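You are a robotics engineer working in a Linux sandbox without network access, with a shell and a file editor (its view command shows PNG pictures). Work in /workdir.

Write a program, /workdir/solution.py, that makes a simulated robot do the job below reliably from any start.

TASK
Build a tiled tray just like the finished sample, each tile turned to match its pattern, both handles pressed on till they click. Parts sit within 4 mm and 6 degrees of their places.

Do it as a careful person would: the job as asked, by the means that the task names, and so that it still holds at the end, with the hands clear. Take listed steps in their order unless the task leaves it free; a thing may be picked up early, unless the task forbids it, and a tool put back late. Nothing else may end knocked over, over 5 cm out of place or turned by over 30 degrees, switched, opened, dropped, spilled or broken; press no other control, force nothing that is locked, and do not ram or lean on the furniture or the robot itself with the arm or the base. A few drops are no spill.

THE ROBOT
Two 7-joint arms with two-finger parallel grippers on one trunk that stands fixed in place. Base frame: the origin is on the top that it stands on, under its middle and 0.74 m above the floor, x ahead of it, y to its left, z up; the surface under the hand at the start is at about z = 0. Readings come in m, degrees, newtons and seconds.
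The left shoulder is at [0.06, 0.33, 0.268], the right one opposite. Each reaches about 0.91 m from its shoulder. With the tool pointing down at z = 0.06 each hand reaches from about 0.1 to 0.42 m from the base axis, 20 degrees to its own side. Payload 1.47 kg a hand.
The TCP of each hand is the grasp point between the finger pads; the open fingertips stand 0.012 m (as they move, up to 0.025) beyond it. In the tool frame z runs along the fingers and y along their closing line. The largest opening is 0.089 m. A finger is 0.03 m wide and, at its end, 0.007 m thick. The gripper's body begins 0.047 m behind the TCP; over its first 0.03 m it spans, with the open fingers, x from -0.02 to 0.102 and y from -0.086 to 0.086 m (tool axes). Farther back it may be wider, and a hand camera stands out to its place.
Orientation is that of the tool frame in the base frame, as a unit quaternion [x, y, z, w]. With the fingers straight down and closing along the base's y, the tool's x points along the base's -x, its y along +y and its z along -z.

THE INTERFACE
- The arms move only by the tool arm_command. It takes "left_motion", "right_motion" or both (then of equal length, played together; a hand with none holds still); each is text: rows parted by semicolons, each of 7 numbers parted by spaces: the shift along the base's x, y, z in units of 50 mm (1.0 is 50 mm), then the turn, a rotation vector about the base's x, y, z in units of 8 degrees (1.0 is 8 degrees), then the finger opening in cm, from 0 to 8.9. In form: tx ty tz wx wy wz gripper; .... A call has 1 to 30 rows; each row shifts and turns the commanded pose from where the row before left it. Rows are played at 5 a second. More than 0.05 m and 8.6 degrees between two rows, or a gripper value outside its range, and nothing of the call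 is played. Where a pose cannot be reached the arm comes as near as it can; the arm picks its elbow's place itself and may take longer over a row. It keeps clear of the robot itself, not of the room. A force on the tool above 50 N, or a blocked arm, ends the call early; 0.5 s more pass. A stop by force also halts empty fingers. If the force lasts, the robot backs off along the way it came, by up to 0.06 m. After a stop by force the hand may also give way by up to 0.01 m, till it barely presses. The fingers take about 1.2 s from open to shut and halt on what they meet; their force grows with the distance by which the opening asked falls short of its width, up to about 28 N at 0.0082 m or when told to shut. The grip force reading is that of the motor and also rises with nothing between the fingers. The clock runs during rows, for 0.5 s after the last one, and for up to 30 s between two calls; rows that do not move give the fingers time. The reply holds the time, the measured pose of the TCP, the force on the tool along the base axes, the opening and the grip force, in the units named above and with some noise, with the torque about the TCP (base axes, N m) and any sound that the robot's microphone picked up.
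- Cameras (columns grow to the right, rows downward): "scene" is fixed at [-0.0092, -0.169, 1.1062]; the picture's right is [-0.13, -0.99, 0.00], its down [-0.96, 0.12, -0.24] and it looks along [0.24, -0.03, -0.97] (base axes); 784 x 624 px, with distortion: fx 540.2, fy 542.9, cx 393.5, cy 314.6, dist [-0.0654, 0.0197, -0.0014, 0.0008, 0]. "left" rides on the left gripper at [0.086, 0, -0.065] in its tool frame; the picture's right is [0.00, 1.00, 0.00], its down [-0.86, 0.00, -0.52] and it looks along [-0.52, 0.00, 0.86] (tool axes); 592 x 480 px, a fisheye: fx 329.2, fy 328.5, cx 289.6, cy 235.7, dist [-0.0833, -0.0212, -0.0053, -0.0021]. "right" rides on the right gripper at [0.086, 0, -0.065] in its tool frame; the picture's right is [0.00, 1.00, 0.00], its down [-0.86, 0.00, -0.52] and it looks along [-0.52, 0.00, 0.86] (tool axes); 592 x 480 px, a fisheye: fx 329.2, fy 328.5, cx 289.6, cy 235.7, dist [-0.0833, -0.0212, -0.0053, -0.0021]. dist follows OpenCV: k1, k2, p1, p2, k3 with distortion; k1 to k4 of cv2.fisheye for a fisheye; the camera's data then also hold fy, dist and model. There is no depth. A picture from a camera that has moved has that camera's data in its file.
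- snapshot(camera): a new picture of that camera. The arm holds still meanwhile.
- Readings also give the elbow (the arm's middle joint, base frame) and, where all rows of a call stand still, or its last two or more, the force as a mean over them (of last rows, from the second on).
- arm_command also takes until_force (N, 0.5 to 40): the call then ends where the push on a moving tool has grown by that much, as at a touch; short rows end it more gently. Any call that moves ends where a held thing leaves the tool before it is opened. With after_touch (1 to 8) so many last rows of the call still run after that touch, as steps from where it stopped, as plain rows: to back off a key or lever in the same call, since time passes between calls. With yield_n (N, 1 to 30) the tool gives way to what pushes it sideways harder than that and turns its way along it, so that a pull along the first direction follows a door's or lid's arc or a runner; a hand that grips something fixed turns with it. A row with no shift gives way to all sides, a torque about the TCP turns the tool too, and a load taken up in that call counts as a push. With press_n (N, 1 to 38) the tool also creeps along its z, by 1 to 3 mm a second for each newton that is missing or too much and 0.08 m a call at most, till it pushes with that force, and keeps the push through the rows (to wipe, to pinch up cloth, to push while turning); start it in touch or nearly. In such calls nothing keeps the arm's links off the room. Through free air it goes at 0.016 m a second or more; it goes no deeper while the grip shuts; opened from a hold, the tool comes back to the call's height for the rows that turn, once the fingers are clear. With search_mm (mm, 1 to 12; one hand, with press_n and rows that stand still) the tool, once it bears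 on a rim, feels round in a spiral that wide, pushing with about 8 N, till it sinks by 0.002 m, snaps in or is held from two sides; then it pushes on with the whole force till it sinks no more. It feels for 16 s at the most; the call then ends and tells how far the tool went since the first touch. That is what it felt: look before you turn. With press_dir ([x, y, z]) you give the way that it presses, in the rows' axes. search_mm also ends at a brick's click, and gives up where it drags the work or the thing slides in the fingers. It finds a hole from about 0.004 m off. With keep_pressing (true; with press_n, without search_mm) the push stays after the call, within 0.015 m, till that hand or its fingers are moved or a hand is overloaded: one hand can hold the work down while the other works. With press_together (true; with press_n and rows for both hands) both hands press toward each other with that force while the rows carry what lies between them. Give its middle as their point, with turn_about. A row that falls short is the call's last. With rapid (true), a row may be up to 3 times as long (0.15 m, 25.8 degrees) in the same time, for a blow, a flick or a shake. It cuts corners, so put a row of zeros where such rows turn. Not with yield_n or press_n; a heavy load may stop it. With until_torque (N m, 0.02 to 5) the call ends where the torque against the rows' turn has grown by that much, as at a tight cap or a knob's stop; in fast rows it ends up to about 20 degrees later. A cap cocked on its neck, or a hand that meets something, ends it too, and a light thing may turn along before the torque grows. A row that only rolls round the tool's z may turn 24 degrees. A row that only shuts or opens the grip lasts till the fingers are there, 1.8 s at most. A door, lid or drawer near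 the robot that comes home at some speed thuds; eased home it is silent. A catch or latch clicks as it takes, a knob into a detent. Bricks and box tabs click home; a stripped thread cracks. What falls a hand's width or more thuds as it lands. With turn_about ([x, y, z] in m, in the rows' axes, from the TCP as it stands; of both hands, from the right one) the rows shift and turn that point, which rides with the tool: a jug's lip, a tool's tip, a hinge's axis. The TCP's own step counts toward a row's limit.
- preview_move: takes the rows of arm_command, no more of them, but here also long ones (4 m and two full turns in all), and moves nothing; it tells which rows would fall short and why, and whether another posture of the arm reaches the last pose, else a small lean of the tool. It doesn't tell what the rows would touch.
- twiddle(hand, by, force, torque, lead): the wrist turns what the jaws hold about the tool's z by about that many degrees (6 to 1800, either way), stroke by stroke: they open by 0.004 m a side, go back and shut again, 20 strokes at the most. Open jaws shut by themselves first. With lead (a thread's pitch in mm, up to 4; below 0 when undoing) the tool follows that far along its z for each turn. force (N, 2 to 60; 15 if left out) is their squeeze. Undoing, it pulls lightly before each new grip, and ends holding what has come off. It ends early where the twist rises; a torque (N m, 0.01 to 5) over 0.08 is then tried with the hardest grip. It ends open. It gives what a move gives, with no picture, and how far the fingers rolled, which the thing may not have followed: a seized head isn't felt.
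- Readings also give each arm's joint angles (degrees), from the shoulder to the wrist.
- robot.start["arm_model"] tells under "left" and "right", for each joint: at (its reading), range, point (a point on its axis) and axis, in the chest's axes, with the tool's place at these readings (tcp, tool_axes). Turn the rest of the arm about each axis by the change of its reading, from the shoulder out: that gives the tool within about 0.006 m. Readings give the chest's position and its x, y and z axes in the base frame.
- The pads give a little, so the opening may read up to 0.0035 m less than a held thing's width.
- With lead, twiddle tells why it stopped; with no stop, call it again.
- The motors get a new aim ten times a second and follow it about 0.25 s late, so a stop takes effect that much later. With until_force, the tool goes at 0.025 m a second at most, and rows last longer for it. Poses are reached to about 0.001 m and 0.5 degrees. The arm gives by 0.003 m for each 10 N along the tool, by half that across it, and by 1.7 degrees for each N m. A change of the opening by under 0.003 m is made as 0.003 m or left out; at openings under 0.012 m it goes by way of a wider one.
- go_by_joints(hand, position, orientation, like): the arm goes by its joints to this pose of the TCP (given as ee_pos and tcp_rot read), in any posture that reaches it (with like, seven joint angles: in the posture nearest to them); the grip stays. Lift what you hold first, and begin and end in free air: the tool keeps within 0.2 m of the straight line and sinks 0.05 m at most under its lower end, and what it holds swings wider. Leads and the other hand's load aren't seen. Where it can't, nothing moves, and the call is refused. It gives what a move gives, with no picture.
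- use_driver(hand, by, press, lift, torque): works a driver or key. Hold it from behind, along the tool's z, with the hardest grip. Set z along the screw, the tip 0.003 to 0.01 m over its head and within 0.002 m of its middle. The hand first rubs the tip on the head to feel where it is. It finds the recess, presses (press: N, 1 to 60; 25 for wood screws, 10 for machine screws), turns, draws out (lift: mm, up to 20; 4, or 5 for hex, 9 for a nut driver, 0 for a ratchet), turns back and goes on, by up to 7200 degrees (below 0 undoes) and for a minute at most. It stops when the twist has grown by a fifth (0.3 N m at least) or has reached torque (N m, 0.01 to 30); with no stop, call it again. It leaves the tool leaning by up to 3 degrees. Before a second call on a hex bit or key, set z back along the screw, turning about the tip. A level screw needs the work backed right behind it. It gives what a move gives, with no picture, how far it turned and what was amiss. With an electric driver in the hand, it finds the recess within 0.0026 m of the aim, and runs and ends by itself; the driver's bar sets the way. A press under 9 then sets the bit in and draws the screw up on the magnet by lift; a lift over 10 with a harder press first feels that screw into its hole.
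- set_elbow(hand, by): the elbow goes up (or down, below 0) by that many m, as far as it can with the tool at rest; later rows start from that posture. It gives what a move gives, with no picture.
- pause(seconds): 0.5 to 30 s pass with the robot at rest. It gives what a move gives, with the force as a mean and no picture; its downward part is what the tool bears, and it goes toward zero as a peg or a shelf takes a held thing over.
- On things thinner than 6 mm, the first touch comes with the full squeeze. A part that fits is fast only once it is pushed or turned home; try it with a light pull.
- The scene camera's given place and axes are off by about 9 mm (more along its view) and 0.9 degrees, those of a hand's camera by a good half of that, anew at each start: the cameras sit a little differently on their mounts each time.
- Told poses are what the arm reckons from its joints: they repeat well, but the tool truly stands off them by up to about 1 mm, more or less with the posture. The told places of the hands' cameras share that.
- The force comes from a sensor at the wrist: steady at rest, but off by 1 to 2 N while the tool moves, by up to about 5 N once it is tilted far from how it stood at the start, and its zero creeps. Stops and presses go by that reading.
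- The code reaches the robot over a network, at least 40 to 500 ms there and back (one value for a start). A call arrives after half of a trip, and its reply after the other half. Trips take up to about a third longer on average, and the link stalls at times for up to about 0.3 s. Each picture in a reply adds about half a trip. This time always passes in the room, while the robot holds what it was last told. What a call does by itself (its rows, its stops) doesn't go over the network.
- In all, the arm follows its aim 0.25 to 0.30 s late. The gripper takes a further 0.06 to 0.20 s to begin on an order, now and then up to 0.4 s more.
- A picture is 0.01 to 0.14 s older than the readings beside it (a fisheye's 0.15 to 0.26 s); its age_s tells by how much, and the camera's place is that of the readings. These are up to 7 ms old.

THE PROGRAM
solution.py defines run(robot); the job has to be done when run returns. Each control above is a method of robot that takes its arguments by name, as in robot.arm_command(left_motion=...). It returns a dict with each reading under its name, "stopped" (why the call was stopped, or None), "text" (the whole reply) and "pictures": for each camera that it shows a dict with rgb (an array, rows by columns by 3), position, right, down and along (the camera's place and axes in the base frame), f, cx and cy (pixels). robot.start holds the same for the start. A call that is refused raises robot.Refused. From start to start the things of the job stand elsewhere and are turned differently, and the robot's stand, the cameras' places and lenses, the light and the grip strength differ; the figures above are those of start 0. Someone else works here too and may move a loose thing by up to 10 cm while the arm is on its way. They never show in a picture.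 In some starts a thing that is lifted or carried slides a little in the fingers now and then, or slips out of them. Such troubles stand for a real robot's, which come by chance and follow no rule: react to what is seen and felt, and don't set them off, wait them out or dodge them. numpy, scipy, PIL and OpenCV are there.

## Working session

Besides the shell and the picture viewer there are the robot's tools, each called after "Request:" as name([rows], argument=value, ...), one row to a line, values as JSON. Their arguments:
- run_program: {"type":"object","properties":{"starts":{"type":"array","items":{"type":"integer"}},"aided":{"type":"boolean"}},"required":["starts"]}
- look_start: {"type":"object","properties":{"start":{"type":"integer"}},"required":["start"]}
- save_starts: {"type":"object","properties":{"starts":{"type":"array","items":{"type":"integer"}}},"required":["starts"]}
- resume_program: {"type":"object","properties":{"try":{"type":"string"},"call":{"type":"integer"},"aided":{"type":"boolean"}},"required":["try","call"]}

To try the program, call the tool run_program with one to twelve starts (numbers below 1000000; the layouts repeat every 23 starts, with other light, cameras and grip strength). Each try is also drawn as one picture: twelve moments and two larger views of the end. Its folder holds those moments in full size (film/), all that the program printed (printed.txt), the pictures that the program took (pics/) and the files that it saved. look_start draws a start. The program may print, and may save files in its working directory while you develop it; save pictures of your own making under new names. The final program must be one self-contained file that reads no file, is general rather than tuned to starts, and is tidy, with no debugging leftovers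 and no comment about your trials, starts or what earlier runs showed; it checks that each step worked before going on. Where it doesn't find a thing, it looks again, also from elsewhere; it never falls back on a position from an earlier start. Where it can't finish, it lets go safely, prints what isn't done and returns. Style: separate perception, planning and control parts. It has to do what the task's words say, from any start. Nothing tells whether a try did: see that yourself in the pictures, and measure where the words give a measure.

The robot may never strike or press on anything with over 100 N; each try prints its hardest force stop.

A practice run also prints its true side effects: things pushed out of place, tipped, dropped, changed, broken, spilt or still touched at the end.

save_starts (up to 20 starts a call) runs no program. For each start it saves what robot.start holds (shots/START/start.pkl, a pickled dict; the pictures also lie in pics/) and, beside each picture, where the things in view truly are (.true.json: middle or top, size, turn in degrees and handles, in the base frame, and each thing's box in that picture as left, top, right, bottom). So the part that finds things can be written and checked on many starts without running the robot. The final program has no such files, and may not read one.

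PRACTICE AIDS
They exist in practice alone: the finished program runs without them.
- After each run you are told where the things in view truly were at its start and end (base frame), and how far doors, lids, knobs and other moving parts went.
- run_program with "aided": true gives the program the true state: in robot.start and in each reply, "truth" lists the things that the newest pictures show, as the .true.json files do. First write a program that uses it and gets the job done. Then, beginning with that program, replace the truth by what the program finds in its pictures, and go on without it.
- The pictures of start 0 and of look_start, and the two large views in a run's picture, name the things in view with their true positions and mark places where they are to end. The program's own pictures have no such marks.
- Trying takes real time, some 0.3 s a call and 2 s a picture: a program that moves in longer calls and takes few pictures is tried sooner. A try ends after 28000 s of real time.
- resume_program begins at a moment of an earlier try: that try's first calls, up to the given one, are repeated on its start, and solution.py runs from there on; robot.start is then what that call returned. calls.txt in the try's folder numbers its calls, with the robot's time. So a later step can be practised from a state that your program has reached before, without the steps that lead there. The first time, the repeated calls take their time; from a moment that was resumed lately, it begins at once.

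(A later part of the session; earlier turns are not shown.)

```bash
cd /workdir && cat src/d_arm.py src/e_plan.py
```

```text
# ======================================================================================
# Planning: the arms and the room they move in
# ======================================================================================

def hand_spheres(opening):
    """Gripper and camera in the tool frame, without the flat ends of the fingers."""
    tip, half = fingertip(opening), opening / 2
    parts = [beads(0.041, (0, 0, -0.15), (0, 0, -0.085)), beads(0.021, (0.045, 0, -0.105), (0.088, 0, -0.07))]
    for side in (1, -1):
        parts += [beads(0.02, (0, side * 0.04, -0.088), (0, side * (half + 0.023), tip - 0.063), step=0.02),
                  beads(0.016, (0, side * (half + 0.006), tip - 0.035))]
    return np.vstack(parts)


def finger_spheres(opening):
    """The flat ends of the fingers in the tool frame."""
    return np.array([(x, side * (opening / 2 + 0.0035), fingertip(opening) - back, 0.0035)
                     for x in np.linspace(-0.012, 0.012, 5) for side in (1, -1) for back in (0.0035, 0.012)])


class Arm:
    """Kinematics of one arm. Links and axes are those of the right arm folded up; the left one mirrors it."""

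    FOLDED = np.array([0, 0, 0, np.pi, 0, 0, 0])
    POINTS = np.array([(0, 0, .268), (0, 0, .268), (0, 0, .561), (.0525, 0, .561), (.13, 0, .2185),
                       (.13, 0, .2185), (.206, 0, .1215)])
    TOOL = pose((.206, 0, -.0285), X * np.pi)
    LINKS = (beads(.048, (0, 0, .05), (0, 0, .15)),
             beads(.048, (0, 0, .19), (0, 0, .268), (0, .04, .268)),
             beads(.047, (0, .085, .268), (0, .085, .375), (0, 0, .385), (0, 0, .44)),
             beads(.046, (0, 0, .48), (.0525, 0, .561), (.0525, -.04, .561)),
             beads(.045, (.0525, -.08, .561), (.13, -.08, .48), (.13, 0, .48), (.13, 0, .42)),
             np.vstack([beads(.042, (.13, 0, .385), (.13, -.01, .35)),
                        beads(.033, (.13, -.04, .335), (.13, -.07, .29), (.13, -.072, .2185))]),
             beads(.043, (.13, -.035, .2185), (.13, .04, .2185), (.206, 0, .2185), (.206, 0, .16)))
    LIMIT_MARGIN = 7 * DEG

    def __init__(self, side, model):
        self.side = side
        mirror = 1 if side == "right" else -1
        self.base = np.array([*model["point"][0][:2], 0.0])
        self.axes = np.array([Z * mirror, Y, Z * mirror, Y, -Z * mirror, Y, -Z * mirror])
        self.points = self.POINTS + self.base
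        self.tool = shift(*self.base) @ self.TOOL
        self.links = [moved_spheres(shift(*self.base), link * [1, mirror, 1, 1]) for link in self.LINKS]
        self.low, self.high = np.array(model["range"]).T * DEG + [[self.LIMIT_MARGIN], [-self.LIMIT_MARGIN]]

    def frames(self, postures):
        """How each link is moved from the folded arm: [..., 8, 4, 4]."""
        postures = np.asarray(postures) - self.FOLDED
        frames = [np.broadcast_to(np.eye(4), postures.shape[:-1] + (4, 4))]
        for joint, (axis, point) in enumerate(zip(self.axes, self.points)):
            step = frames[0].copy()
            step[..., :3, :3] = rotations(axis, postures[..., joint])
            step[..., :3, 3] = point - step[..., :3, :3] @ point
            frames.append(frames[-1] @ step)
        return np.stack(frames, -3)

    def tool_poses(self, postures):
        return self.frames(postures)[..., 7, :, :] @ self.tool

    def spheres(self, postures, hand):
        """Centres [..., n, 3], radii and link numbers of the arm with the given spheres on its tool."""
        links = self.links + [moved_spheres(self.tool, hand)]
        frames = self.frames(postures)
        centres = [link[:, :3] @ np.swapaxes(frames[..., i, :3, :3], -1, -2) + frames[..., i, None, :3, 3]
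                   for i, link in enumerate(links)]
        numbers = np.repeat(np.arange(8), [len(link) for link in links])
        return np.concatenate(centres, -2), np.vstack(links)[:, 3], numbers

    def postures(self, tool):
        """Postures within the joints' ranges that reach a pose, in closed form for a sweep of the last joint."""
        axes, shoulder, elbow, wrist = self.axes, self.points[0], self.points[3], self.points[4]
        roll = np.tile(np.linspace(self.low[6], self.high[6], 57), 4)
        first, second = np.repeat([[0, 0, 1, 1], [0, 1, 0, 1]], 57, axis=1)
        moved = tool @ inverse(self.tool)
        wrist_turn = moved[:3, :3] @ rotations(axes[6], -roll)
        centre = apply(moved, self.points[6]) + rotate(wrist_turn, wrist - self.points[6])
        fore, upper = wrist - elbow, shoulder - elbow
        bend = angles_giving(axes[3], fore, upper, (fore @ fore + upper @ upper - norm(centre - shoulder) ** 2) / 2)[1]
        from_fore = elbow - wrist + rotate(rotations(axes[3], -bend), upper)
        from_wrist = unrotate(wrist_turn, shoulder - centre)
        twist = np.choose(first, angles_giving(axes[4], axes[5], from_fore, dot(axes[5], from_wrist)))
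        nod = angle_about(axes[5], from_wrist, unrotate(rotations(axes[4], twist), from_fore))
        lower = rotations(axes[3], bend) @ rotations(axes[4], twist) @ rotations(axes[5], nod)
        upper_turn = wrist_turn @ np.swapaxes(lower, -1, -2)
        lean = np.choose(second, angles_giving(axes[1], axes[2], axes[0], rotate(upper_turn, axes[2]) @ axes[0]))
        swing = angle_about(axes[0], rotate(rotations(axes[1], lean), axes[2]), rotate(upper_turn, axes[2]))
        rest = np.swapaxes(rotations(axes[0], swing) @ rotations(axes[1], lean), -1, -2) @ upper_turn
        swivel = angle_about(axes[2], X, rotate(rest, X))
        found = wrap(np.c_[swing, lean, swivel, bend, twist, nod, roll]) + self.FOLDED
        return found[self.within_range(found)]

    def within_range(self, postures, slack=0.0):
        return ((postures >= self.low - slack - 1e-9) & (postures <= self.high + slack + 1e-9)).all(-1)

    def follow(self, postures, goal, steps=4):
        """Where postures drift when rows take the tool straight to a goal: [steps, n, 7]; nan if they fail."""
        start, trail = self.tool_poses(postures[0]), []
        for share in np.arange(1, steps + 1) / steps:
            aim = blend(start, goal, share)
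            for _ in range(2):
                frames = self.frames(postures)
                tools = frames[:, 7] @ self.tool
                axes = rotate(frames[:, :7, :3, :3], self.axes)
                points = rotate(frames[:, :7, :3, :3], self.points) + frames[:, :7, :3, 3]
                jacobian = np.concatenate([np.cross(axes, tools[:, None, :3, 3] - points), axes], -1)
                twist = np.cross(tools[:, :3, :3], aim[:3, :3], axis=-2).sum(-1) / 2
                error = np.c_[aim[:3, 3] - tools[:, :3, 3], twist]
                gram = np.swapaxes(jacobian, 1, 2) @ jacobian + 1e-5 * np.eye(6)
                postures = postures + rotate(jacobian, np.linalg.solve(gram, error[..., None])[..., 0])
            reached = norm(self.tool_poses(postures)[:, :3, 3] - aim[:3, 3]) < MM
            trail.append(np.where(reached[:, None], postures, np.nan))
        return np.array(trail)

    def awkwardness(self, postures):
        """Small for an upright elbow, an untwisted forearm and joints far from their stops."""
        elbow = self.frames(postures)[..., 3, :, :] @ np.append(self.points[3], 1)
        room = np.minimum(postures - self.low, self.high - postures)
        return (0.5 * abs(postures[..., 2]) + 0.5 * abs(postures[..., 4]) + 3 * (0.57 - elbow[..., 2])
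                + 2 * np.maximum(0.25 - room, 0).sum(-1))


MAST = np.vstack([beads(.05, (0, 0, .03), (0, 0, .05)), beads(.035, (.05, 0, .09), (-.08, 0, .09)),
                  beads(.022, (0, 0, .12), (-.2, 0, .8))])


def sphere_gaps(centres, radii, others, other_radii):
    """The least gap between two sets of spheres, for each leading index."""
    squares = (dot(centres, centres)[..., None] + dot(others, others)[..., None, :]
               - 2 * centres @ np.swapaxes(others, -1, -2))
    return (np.sqrt(np.maximum(squares, 0)) - radii[:, None] - other_radii).min((-1, -2))


def self_gaps(centres, radii, links):
    pairs = ((links <= 1, links >= 4), (links == 2, links >= 5), ((links == 3) | (links == 4), links == 7))
    gaps = [sphere_gaps(centres[..., a, :], radii[a], centres[..., b, :], radii[b]) for a, b in pairs]
    forearm = sphere_gaps(centres[..., links == 5, :], radii[links == 5], centres[..., links == 7, :], radii[links == 7])
    return np.min(gaps + [forearm + 0.01], 0)


class Obstacles:
    """All that one arm has to keep clear of."""

    def __init__(self, arm, fixtures, parts, other_arm_spheres):
        self.arm, self.other = arm, other_arm_spheres
        self.fixtures = boxes_of(fixtures) if fixtures else None
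        self.parts = boxes_of(parts) if parts else None

    def gaps(self, postures, hand):
        """For each posture, the room to spare toward tall things, and toward the bench and the parts on it."""
        centres, radii, links = self.arm.spheres(postures, hand)
        gap = self_gaps(centres, radii, links) - 0.015
        centres, radii = centres[..., links > 1, :], radii[links > 1]
        tall = [gap, sphere_gaps(centres, radii, MAST[:, :3], MAST[:, 3]) - 0.012,
                sphere_gaps(centres, radii, *self.other) - 0.025]
        if self.fixtures:
            tall.append((box_gaps(centres, *self.fixtures).min(-1) - radii).min(-1) - 0.008)
        low = centres[..., 2] - radii
        near = low < 0.1
        if self.parts and near.any():
            low[near] = np.minimum(low[near], box_gaps(centres[near], *self.parts).min(-1)
                                   - np.broadcast_to(radii, low.shape)[near])
        return np.min(tall, 0), low.min(-1)

    def clear(self, postures, hand, above=0.0):
        tall, low = self.gaps(postures, hand)
        return (tall > 0) & (low > above)


class Reach:
    """A way to use an arm: the tool's poses from the first on, the posture for the first, and what it costs."""

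    def __init__(self, poses, cost=0.0, **details):
        self.poses, self.cost, self.posture = poses, cost, None
        self.__dict__.update(details)


def travel(a, b):
    return norm((a - b) * (1, 1, .7, 1, .7, .5, .35))


def best_reach(obstacles, options, hand, start=None):
    """The cheapest option for which the arm has a posture that is clear all along; None if there is none."""
    arm = obstacles.arm
    postures = [arm.postures(option.poses[0]) for option in options]
    owners = np.repeat(np.arange(len(options)), [len(found) for found in postures])
    if not len(owners):
        return None
    postures = np.vstack(postures)
    costs = arm.awkwardness(postures) + np.array([option.cost for option in options])[owners]
    if start is not None:
        costs += 0.5 * travel(postures, start)
    best, order = None, np.argsort(costs)
    for batch in np.array_split(order, len(order) // 40 + 1):
        if best and costs[batch[0]] > best.cost:
            break
        batch = batch[obstacles.clear(postures[batch], hand)]
        for owner in np.unique(owners[batch]):
            chosen = batch[owners[batch] == owner]
            trail = postures[chosen][None]
            for goal in options[owner].poses[1:]:
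                alive = np.isfinite(trail[-1]).all(-1)
                chosen, trail = chosen[alive], trail[:, alive]
                if len(chosen):
                    trail = np.concatenate([trail, arm.follow(trail[-1], goal)])
            alive = arm.within_range(trail, 2 * DEG).all(0)
            if not alive.any():
                continue
            chosen, trail = chosen[alive], trail[:, alive]
            tall, low = (gap.min(0) for gap in obstacles.gaps(trail, hand))
            total = np.where((tall > 0) & (low > 0), costs[chosen] + 50 * np.maximum(0.025 - tall, 0), np.inf)
            if total.min() < (best.cost if best else np.inf):
                best = Reach(**{k: v for k, v in vars(options[owner]).items() if k != "cost"}, cost=total.min())
                best.posture = postures[chosen[total.argmin()]]
    return best


def plan_route(obstacles, start, goal, hand, refused):
    """Postures to pass on the way to a goal, each leg straight in the joints; None if no way is clear.

    Legs like those that the robot has refused are left out.
    """
    arm = obstacles.arm
    ends = np.array([start, goal])
    tall_floor, low_floor = (min(want, gap.min() - 0.003) for want, gap in zip((0.005, 0.012), obstacles.gaps(ends, hand)))

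    @functools.lru_cache(None)
    def leg_clear(i, j):
        if any(travel(nodes[i], a) + travel(nodes[j], b) < 0.45 for a, b in refused):
            return False
        postures = np.linspace(nodes[i], nodes[j], int(travel(nodes[i], nodes[j]) / 0.06) + 4)
        tall, low = obstacles.gaps(postures, hand)
        path = arm.tool_poses(postures)[:, :3, 3]
        along = unit(path[-1] - path[0])
        nearest = path[0] + np.clip((path - path[0]) @ along, 0, norm(path[-1] - path[0]))[:, None] * along
        return (tall.min() > tall_floor and low.min() > low_floor and norm(path - nearest).max() < 0.17
                and path[:, 2].min() > min(path[0, 2], path[-1, 2]) - 0.035)

    nodes = [start, goal]
    if leg_clear(0, 1):
        return [goal]
    stops = [arm.follow(end[None], shift(z=rise) @ arm.tool_poses(end))[-1, 0] for end in ends for rise in (0.04, 0.12, 0.22)]
    for share, lean, bend in itertools.product((0, .25, .5, .75, 1), (-25, -5, 15), (110, 140)):
        swing, roll = ((1 - share) * start + share * goal)[[0, 6]]
        heading = (1 - share) * (start[0] + start[2]) + share * (goal[0] + goal[2])
        stops.append(np.array([heading, lean * DEG, 0, bend * DEG, 0, (180 - lean - bend) * DEG, roll]))
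        stops.append(np.array([swing, lean * DEG, heading - swing, bend * DEG, 0, (180 - lean - bend) * DEG, roll]))
    stops = np.array(stops)
    stops = stops[arm.within_range(stops, 2 * DEG)]
    nodes += list(stops[obstacles.clear(stops, hand, 0.012)])
    lengths = travel(np.array(nodes)[:, None], np.array(nodes)[None]) + 0.3
    for _ in range(400):
        total, before = dijkstra(lengths, indices=0, return_predecessors=True)
        if total[1] > 100:
            return None
        path = [1]
        while path[0] != 0:
            path.insert(0, before[path[0]])
        blocked = next(((i, j) for i, j in zip(path, path[1:]) if not leg_clear(i, j)), None)
        if blocked is None:
            return [nodes[i] for i in path[1:]]
        lengths[blocked] = 1000
    return None


def viewing_options(target, distance, unlike=None):
    """Tool poses from which the camera has a point in its clear field; costlier if turned like a given yaw."""
    options = []
    in_tool = apply(NOMINAL_MOUNT, np.array([0, -np.sin(12 * DEG), np.cos(12 * DEG)]) * distance)
    for yaw, pitch in itertools.product(np.arange(0, 360, 30) * DEG, (0, 15 * DEG, -15 * DEG)):
        tool = tool_pose((0, 0, 0), yaw, pitch)
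        tool[:3, 3] = target - apply(tool, in_tool)
        cost = 0.0 if pitch >= 0 else 0.8
        if unlike is not None:
            cost += sum(3 * max(1 - abs(wrap(yaw - other)) / (75 * DEG), 0) for other in unlike)
        options.append(Reach([tool], cost, yaw=yaw))
    return options


# ======================================================================================
# Planning: the tray, the grips and free places
# ======================================================================================

LIFT = 0.055            # parts are carried this far above their places
TILE_PITCH = 0.0505     # along the finished tray
SPACED_PITCH = 0.064    # leaves room for the fingers between the tiles of a row
ROW_PITCH = 0.0512


def raised(placement, height):
    return shift(z=height) @ placement


class Slot:
    """A place for one part, in the frame of the tray's bottom. The part is first set down at its start."""

    def __init__(self, kind, place, start=None):
        self.kind, self.place, self.part = kind, place, None
        self.start = place if start is None else start

    def holds(self, placement, distance, angle):
        """Whether a pose lies that near to the way from the start to the place."""
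        nearest = self.place.copy()
        nearest[0, 3] = np.clip(placement[0, 3], *sorted((self.start[0, 3], self.place[0, 3])))
        gaps = [gap_between(nearest @ half_turn, placement) for half_turn in symmetries(self.kind)]
        return any(off < distance and turned < angle for off, turned in gaps)


def symmetries(kind):
    return [np.eye(4)] if kind in TILES else [np.eye(4), turn(Z, np.pi)]


def tile_slot(column, row):
    """The sample's pattern: blue borders face outward, and the two halves of the flower face each other."""
    if row and abs(column) > 1:
        kind, yaw = CORNER, np.arctan2(row, np.sign(column)) - np.pi / 4
    elif row or abs(column) > 1:
        kind, yaw = BORDER, np.arctan2(row, 0 if row else column)
    else:
        kind, yaw = FLOWER, np.arctan2(0, -column)
    return Slot(kind, *(flat_pose(column * pitch, row * ROW_PITCH, 9 * MM, yaw) for pitch in (TILE_PITCH, SPACED_PITCH)))


class Tray:
    """The tray's bottom and the slots on it."""

    def __init__(self, bottom):
        self.bottom = bottom
        self.long_rails = [Slot(LONG_RAIL, shift(0, side * 84.5 * MM, 10 * MM)) for side in (1, -1)]
        self.short_rails, self.handles = ([Slot(kind, flat_pose(side * 109.5 * MM, 0, height, np.pi / 2)) for side in (1, -1)]
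                                          for kind, height in ((SHORT_RAIL, 10 * MM), (HANDLE, 60 * MM)))
        self.rows = [[tile_slot(column, row) for column in (-1.5, -0.5, 0.5, 1.5)] for row in (1, -1, 0)]
        self.tiles = [slot for row in self.rows for slot in row]
        self.slots = self.long_rails + self.tiles + self.short_rails + self.handles

    def parts(self):
        return [self.bottom] + [slot.part for slot in self.slots if slot.part]

    def woodwork(self):
        return [part for part in self.parts() if "wood" in part.kind.colour]

    def move(self, change):
        for part in self.parts():
            part.pose = change @ part.pose

    def local(self, part):
        return inverse(self.bottom.pose) @ part.pose


class Grip:
    """A way to hold a part: the tool's pose in the part's frame, and the width between the fingers."""

    def __init__(self, roll, yaw, along, tip_height, width, cost):
        self.pose = turn(X, roll) @ turn(Z, yaw) @ tool_pose((along, 0, tip_height + fingertip(width)), 0)
        self.width, self.cost, self.roll, self.along = width, cost, roll, along


def grips_of(kind):
    """Families of grips; in each, the same grip from deep to shallow.

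    Rails and handles are best held with one end right under the camera, where it can be measured.
    """
    if kind in TILES:
        return [[Grip(0, yaw, 0, -depth * MM, kind.width, (7.5 - depth) / 2) for depth in (7.5, 6, 4.5)]
                for yaw in np.arange(4) * np.pi / 2]
    best, families = 0.092 - kind.length / 2, []
    rolls = np.array([0, 20, -20, 40, -40, 60, -60, 79, -79, 100, -100]) * DEG if kind is HANDLE else rolls_of(kind)
    for roll, yaw, aside in itertools.product(rolls, (0, np.pi), (0, -0.016, -0.032, 0.016, 0.032, 0.06)):
        cost = 40 * abs(aside)
        if kind is HANDLE:
            families.append([Grip(roll, yaw, best + min(aside, 0.032), -depth * MM, 10 * MM, cost + abs(roll) + (9 - depth) / 5)
                             for depth in (9, 6, 4, 3, 2)])
        else:
            width, height = (kind.width, kind.height) if abs(np.sin(roll)) < 0.5 else (kind.height, kind.width)
            families.append([Grip(roll, yaw, best + aside, height / 2 - depth * MM, width, cost + (14 - depth) / 20)
                             for depth in (14, 8.5)])
    return families


def suits_mounting(kind, grip):
    return kind in TILES or (abs(grip.roll) < 25 * DEG and kind.length / 2 + grip.along < 0.1)


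def tool_tilt(tool):
    return np.pi - tilt_of(tool)


def finger_room(tool, openings, boxes):
    """How far the fingers' ends stay from some boxes and from the bench."""
    spheres = moved_spheres(tool, np.vstack([finger_spheres(opening) for opening in openings]))
    return (np.minimum(box_gaps(spheres[:, :3], *boxes).min(-1), spheres[:, 2]) - spheres[:, 3]).min()


def pick_options(part, grip_costs, others):
    """Ways to come down on a part with room for the fingers; grip_costs gives None for grips of no use."""
    boxes, options = boxes_of([other for other in others if other is not part]), []
    for family in grips_of(part.kind):
        tilt = tool_tilt(part.pose @ family[0].pose)
        if tilt > 28 * DEG:
            continue
        for grip, (slack, squeeze) in itertools.product(family, ((0.012, 0), (0.007, 0.8))):
            tool = part.pose @ grip.pose
            if finger_room(tool, (grip.width, grip.width + slack), boxes) > 0 and grip_costs(grip) is not None:
                cramped = finger_room(raised(tool, 2 * MM), (grip.width + slack + 0.006,), boxes) < 0
                options.append(Reach([raised(tool, LIFT), tool], grip.cost + grip_costs(grip) + squeeze + cramped + 4 * tilt,
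                                     part=part, grip=grip, opening=grip.width + slack))
                break
    return options


def mount_options(tray, slot, held, width, others):
    """Ways to lower a held part, given with its pose in the tool frame, into a slot with room for the fingers."""
    options = []
    for half_turn in symmetries(slot.kind):
        place = slot.start @ half_turn
        tool = tray.bottom.pose @ place @ inverse(held.pose)
        across = slot.kind in TILES and abs(tool[:3, 1] @ tray.bottom.pose[:3, 0]) < 0.9
        if not across and finger_room(tool, (width, width + 0.006), boxes_of(others)) > -0.3 * MM:
            options.append(Reach([raised(tool, LIFT), tool], place=place))
    return options


def set_down_options(held, width, base, area, others):
    """Ways to leave a held part on a free bit of the bench, rolled toward upright as far as the hand allows."""
    up = held.pose[:3, 2]
    roll = np.arctan2(up[1], -up[2]) if held.kind not in TILES else 0.0
    limit = (75 if held.kind is HANDLE else 62) * DEG
    lean = turn(X, (roll - np.clip(roll, -limit, limit)) * np.sign(held.pose[0, 0]))
    model = Part(held.kind, lean).resting()
    tool = model.pose @ inverse(held.pose)
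    hand = moved_spheres(tool, np.vstack([hand_spheres(width + 0.008), finger_spheres(width), finger_spheres(width + 0.008)]))
    tool = raised(tool, max(0.8 * MM - (hand[:, 2] - hand[:, 3]).min(), 0))
    spine = np.linspace(-1, 1, 9)[:, None] * X * held.kind.length / 2
    boxes, options = boxes_of(others), []
    for radius, heading, yaw in itertools.product((0.3, 0.37, 0.44, 0.52), np.arange(-110, 111, 10) * DEG, np.arange(8) * np.pi / 4):
        spot = flat_pose(*(base + radius * rotations(Z, heading) @ X), heading + yaw)
        points = apply(spot, spine)
        room = min(box_gaps(points, *boxes).min(), (points[:, :2] - area[0]).min(), (area[1] - points[:, :2]).min())
        if room > held.kind.width / 2 + 0.035:
            down = spot @ tool
            back = down @ shift(z=-0.03)
            options.append(Reach([raised(down, LIFT), down, back, raised(back, LIFT - 0.02)],
                                 3 * abs(radius - 0.38) + 20 * max(0.09 - room, 0), spot=spot))
    return options
```

```bash
cd /workdir && cat src/f_hand.py src/g_cell.py
```

```text
# ======================================================================================
# Control: one hand
# ======================================================================================

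WIDE_OPEN = 0.089


class Trouble(Exception):
    """A step did not work out."""


class Hand:
    """An arm with its gripper and camera."""

    def __init__(self, robot, side, readings):
        self.robot, self.side, self.readings = robot, side, readings
        self.arm = Arm(side, robot.start["arm_model"][side])
        self.camera = Camera()
        self.opening = WIDE_OPEN
        self.held = None        # a Part, with its pose in the tool frame
        self.held_width = 0.0
        self.sounds = ""

    def reading(self, name):
        return np.array(self.readings[f"{self.side}_{name}"], float)

    @property
    def tool(self):
        return pose(self.reading("ee_pos"), Rotation.from_quat(self.reading("tcp_rot")).as_rotvec())

    @property
    def posture(self):
        return self.reading("joint angles") * DEG

    @property
    def width(self):
        return float(self.reading("gripper_width"))

    def holding(self):
        return self.held is not None and -5 * MM < self.width - self.held_width < 2 * MM

    def spheres(self):
        held = [part_spheres(self.held)] if self.held else []
        return np.vstack([hand_spheres(self.width), finger_spheres(self.width)] + held)

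    def _note(self, reply):
        self.readings.update(reply)
        self.sounds += reply["text"]
        if self.held and not self.holding():
            lost, self.held = self.held, None
            raise Trouble(f"a {lost.kind.name} is not in the {self.side} hand")
        return reply["stopped"]

    def view_of(self, picture):
        return View(picture, self.camera, self.reading("ee_pos"), self.width)

    def look(self):
        return self.view_of(self.robot.snapshot(camera=self.side)["pictures"][self.side])

    def go(self, posture):
        """Goes straight in the joints to a posture. Tells whether the robot took the order."""
        goal = self.arm.tool_poses(posture)
        try:
            reply = self.robot.go_by_joints(hand=self.side, position=goal[:3, 3].tolist(), like=(posture / DEG).tolist(),
                                            orientation=Rotation.from_matrix(goal[:3, :3]).as_quat().tolist())
        except self.robot.Refused:
            return False
        if self._note(reply) or gap_between(self.tool, goal)[0] > 0.01:
            raise Trouble(f"the {self.side} arm was stopped on its way: {reply['stopped']}")
        return True

    def move(self, *goals, step=0.02, **options):
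        """Takes the tool straight from pose to pose; a number among the goals sets the opening there.

        Gives the reason if the move was stopped.
        """
        rows, last = [], self.tool
        for goal in goals:
            if np.ndim(goal) == 0:
                self.opening = goal
                rows.append(np.r_[np.zeros(6), goal * 100])
                continue
            slide, spin = goal[:3, 3] - last[:3, 3], rotvec_of(goal @ inverse(last))
            count = int(max(norm(slide) / step, norm(spin) / (7 * DEG))) + 1
            rows += [np.r_[slide / 0.05 / count, spin / (8 * DEG) / count, self.opening * 100]] * count
            last = goal
        for first in range(0, len(rows), 30):
            motion = ";".join(" ".join(f"{value:.5f}" for value in row) for row in rows[first:first + 30])
            stopped = self._note(self.robot.arm_command(**{f"{self.side}_motion": motion}, **options))
            if stopped:
                return stopped
        return None

    def settle(self, goal):
        """Moves through free air, and again if the readings show the tool still off."""
        for _ in range(3):
            stopped = self.move(goal)
            off, turned = gap_between(self.tool, goal)
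            if off < 0.3 * MM and turned < 0.15 * DEG:
                return
        if stopped or off > 1.5 * MM:
            raise Trouble(f"the {self.side} hand does not get to where it should")

    def lower(self, goal, step, force):
        """Moves till the goal or till a touch. Gives the distance that is left."""
        self.move(goal, step=step, until_force=force)
        return gap_between(self.tool, goal)[0]

    def grasp(self, part, width):
        """Shuts on a part that lies between the fingers, which centres it and turns it square to them."""
        placement = inverse(self.tool) @ part.pose
        axis = abs(placement[1, :3]).argmax() if part.kind is not HANDLE else None
        skew = np.cross(placement[:3, axis] * np.sign(placement[1, axis]), Y) if axis is not None else \
            -Z * wrap(yaw_of(placement), np.pi)
        placement[1, 3] = 0
        self.held, self.held_width = Part(part.kind, pose(placement[:3, 3], skew) @ shift(*-placement[:3, 3]) @ placement), width
        self.move(max(width - 0.01, 0))

    def release(self, slack):
        """Opens a little. Gives the part as it was last held."""
        part, self.held = Part(self.held.kind, self.tool @ self.held.pose), None
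        self.move(self.held_width + slack)
        return part


def part_spheres(part):
    """Small spheres along a part's edges, for checking the way on which it is carried."""
    points = [apply(part.pose @ solid.frame, np.array(list(itertools.product(
        *(np.linspace(-half, half, int(half / 0.025) + 2) if half > 0.0075 else [0] for half in solid.half)))))
        for solid in part.kind.solids]
    return np.c_[np.vstack(points), np.full(sum(map(len, points)), 0.005)]


# ======================================================================================
# Control: both hands at the bench, and keeping track of what lies on it
# ======================================================================================

PART_COUNTS = {LONG_RAIL: 2, SHORT_RAIL: 2, HANDLE: 2, CORNER: 4, BORDER: 6, FLOWER: 2}
SURVEY_POINTS = [(.33, 0), (.2, -.27), (.42, -.27), (.45, -.5), (.42, -.7), (.17, -.68), (.2, -.48)]


class Cell:
    """The two hands, and what is known of the bench and the parts on it."""

    def __init__(self, robot):
        readings = dict(robot.start)
        self.left, self.right = self.hands = [Hand(robot, side, readings) for side in ("left", "right")]
        self.first_views = {hand: hand.view_of(robot.start["pictures"][hand.side]) for hand in self.hands}
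        self.active, self.refused = None, []
        self.fixtures, self.rack, self.area = [], None, None
        self.tray, self.loose = None, []

    def other(self, hand):
        return self.left if hand is self.right else self.right

    def parts(self):
        """The low things on the bench."""
        return ([self.rack] if self.rack else []) + (self.tray.parts() if self.tray else []) + self.loose

    def scenery(self, view=None, hand=None):
        """All that may hide a thing, with what a hand carries."""
        carried = [Part(hand.held.kind, view.tool @ hand.held.pose)] if hand and hand.held else []
        return self.fixtures + [Part(PEDESTALS, np.eye(4))] + self.parts() + carried

    # ---- getting about

    def obstacles(self, hand):
        other = self.other(hand)
        return Obstacles(hand.arm, self.fixtures, self.parts(), other.arm.spheres(other.posture, other.spheres())[:2])

    def plan(self, hand, options, opening=None):
        """The best of some ways, for the hand as it is or, where the fingers' room is already checked, for an opening."""
        spheres = hand.spheres() if opening is None else hand_spheres(opening)
        return best_reach(self.obstacles(hand), options, spheres, hand.posture)

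    def travel_to(self, hand, posture):
        for _ in range(8):
            route = plan_route(self.obstacles(hand), hand.posture, posture, hand.spheres(), self.refused)
            if route is None:
                break
            while route and hand.go(route[0]):
                route.pop(0)
            if not route:
                return
            self.refused.append((hand.posture, route[0]))
        raise Trouble(f"no clear way for the {hand.side} arm")

    def park(self, hand):
        """Takes a hand up and out of the other one's way."""
        outward = 1 if hand is self.left else -1
        options = [Reach([tool_pose(hand.arm.base + (0.3 * np.cos(heading), 0.3 * np.sin(heading), 0.3), heading + yaw)],
                         -2 * outward * heading)
                   for heading in outward * np.arange(0, 71, 10) * DEG for yaw in np.array([90, 180, 270]) * DEG]
        reach = self.plan(hand, options)
        if reach is None:
            raise Trouble(f"no place to park the {hand.side} hand")
        self.travel_to(hand, reach.posture)

    def use(self, hand):
        """Gives the bench to a hand."""
        if hand is not self.active:
            self.park(self.other(hand))
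            self.active = hand
        if not hand.camera.calibrated:
            self.calibrate(hand)

    # ---- looking

    def look_at(self, hand, target, distance, unlike=()):
        """Takes a picture of a point from about that far, if it can from another side than some earlier views."""
        reach = self.plan(hand, viewing_options(target, distance, [yaw_of(view.tool) + np.pi for view in unlike]))
        if reach is None:
            raise Trouble(f"the {hand.side} hand cannot look at {np.round(target, 2)}")
        self.travel_to(hand, reach.posture)
        return hand.look()

    def find_rack(self):
        """Finds the twelve tiles, and by them the rack and the bench's fixtures."""
        for hand, view in self.first_views.items():
            hand.camera.white = bench_colour([view])
        view = self.first_views[self.left]
        tiles = find_tiles(view, np.array([RACK_X, view.eye[1], TILE_ON_RACK]), 0.3)
        for attempt in range(8):
            middle = np.array([RACK_X, 0.3 - 0.1 * attempt, TILE_ON_RACK])
            if tiles:
                middle[1] = rack_middle(tiles)
                self.fixtures, self.rack = [Part(FIXTURES, shift(y=middle[1]))], Part(RACK, shift(y=middle[1]))
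                self.area, self.loose = BENCH_TOP + (0, middle[1]), tiles
            if len(tiles) >= (12 if attempt < 3 else 10):
                return
            view = self.look_at(self.left, middle, 0.32, [view] if attempt else [])
            tiles = apart(find_tiles(view, middle, 0.3) + tiles, 0.04)
        raise Trouble(f"found {len(tiles)} of the twelve tiles")

    def calibrate(self, hand):
        """Looks at the tiles from all sides to find how the hand's camera sits."""
        tiles = [part for part in self.parts() if part.kind in TILES]
        centre = np.append(np.median([tile.pose[:2, 3] for tile in tiles], axis=0), TILE_ON_RACK)
        toward = (hand.arm.base - centre)[:2]
        centre[:2] += unit(toward) * np.clip(norm(toward) - 0.45, -0.04, 0.12)
        views = []
        for distance in (0.15, 0.15, 0.15, 0.15, 0.2, 0.26, 0.15, 0.2, 0.15):
            views.append(self.look_at(hand, centre, distance, views[-3:]))
            if len(views) >= 6:
                hand.camera.white = bench_colour(views + [self.first_views[hand]])
                calibrate(hand.camera, views, centre)
                if hand.camera.calibrated:
                    return
        raise Trouble(f"could not calibrate the {hand.side} camera")

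    def survey(self):
        """Looks the bench over and finds the tray and all parts anew. Looks from other sides while any is missing."""
        self.use(self.right)
        self.right.move(WIDE_OPEN)
        views = []
        for distance in (0.34, 0.28, 0.24):
            earlier, views = views, []
            for number, (x, y) in enumerate(SURVEY_POINTS):
                try:
                    views.append(self.look_at(self.right, apply(self.rack.pose, (x, y, 0)), distance, earlier[number:number + 1]))
                except Trouble:
                    continue
            missing = self.take_stock(views, earlier)
            if not missing:
                return
        raise Trouble("could not find: " + ", ".join(missing))

    def take_stock(self, views, earlier):
        """Sorts what some pictures show into the tray's slots and the loose parts. Names what is missing."""
        self.loose = []
        if not self.find_tray(views):
            return [BOARD.name]
        tray = self.tray
        for slot in tray.tiles:
            slot.part = None
        for slot in tray.long_rails + tray.short_rails + tray.handles:
            slot.part = slot.part or self.part_in(slot, views)
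        for kind in (*RAILS, HANDLE):
            wanted = PART_COUNTS[kind] - sum(part.kind is kind for part in self.parts())
            if wanted:
                self.loose += find_shapes(views, kind, wanted, self.area, self.scenery())
        for tile in all_tiles(views + earlier, self.scenery()):
            slot = next((slot for slot in tray.tiles if slot.kind is tile.kind and not slot.part
                         and slot.holds(tray.local(tile), 4.5 * MM, 7 * DEG)), None)
            if slot:
                slot.part = tile
            else:
                self.loose.append(tile)
        return [kind.name for kind, count in PART_COUNTS.items() if sum(part.kind is kind for part in self.parts()) < count]

    def find_tray(self, views):
        """Finds the tray as it is built so far, wherever it stands."""
        if self.tray is None:
            bottoms = find_shapes(views, BOARD, 1, self.area, self.scenery())
            self.tray = Tray(bottoms[0]) if bottoms else None
            return bool(bottoms)
        if self.follow_tray(views):
            return True
        woodwork, others = self.tray.woodwork(), [part for part in self.scenery() if part not in self.tray.parts()]
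        anchor, fits = woodwork[:2][-1], []
        for guess in footprint_guesses(views, Part(anchor.kind, shift(z=anchor.pose[2, 3])), self.area, others, 6):
            for half_turn in symmetries(anchor.kind):
                jump = guess.pose @ half_turn @ inverse(anchor.pose)
                change, match = fit_outlines(views, [Part(part.kind, jump @ part.pose) for part in woodwork], flat_doubt(4, 2.5), others)
                fits.append((match - 0.05 * abs(yaw_of(jump)), change @ jump))
        match, change = max(fits, key=lambda fit: fit[0], default=(0, None))
        if match > 0.6:
            self.tray.move(change)
        return match > 0.6

    def follow_tray(self, views, hand=None):
        """Fits the tray where it is believed to be. Tells whether it is there."""
        change, match = fit_outlines(views, self.tray.woodwork(), flat_doubt(2, 1), self.scenery(views[0], hand))
        if match > 0.7:
            self.tray.move(change)
        return match > 0.7

    def part_in(self, slot, views):
        """The part that the pictures show at a slot's start, or None."""
        expected = Part(slot.kind, self.tray.bottom.pose @ slot.start)
        doubt = Doubt((1.5, 1.5, 1.5), (1, 1, 2) if slot.kind in TILES else (0.7, 0.7, 0.7))
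        part, match = fit_part(views, expected, doubt, [other for other in self.scenery() if other is not slot.part])
        near = slot.holds(self.tray.local(part), (9 if slot.kind is HANDLE else 3.5) * MM, 6 * DEG)
        return part if near and match > good_match(slot.kind) else None

    def measure_held(self, hand, view):
        """Finds how a part sits in the fingers now; it may have slid. Tells whether it was seen."""
        roll = 4 if hand.held.kind is HANDLE else 0.3
        frame = view.tool @ shift(z=fingertip(hand.held_width) - 0.005)
        for doubt in (Doubt((2, 0.5, 1), (roll, 1, 0.3), frame), Doubt((6, 0.5, 4), (2 * roll, 6, 0.5), frame)):
            part, match = fit_part([view], Part(hand.held.kind, view.tool @ hand.held.pose), doubt, [])
            if match > good_match(part.kind):
                hand.held.pose = inverse(view.tool) @ part.pose
                return True
        return False
```

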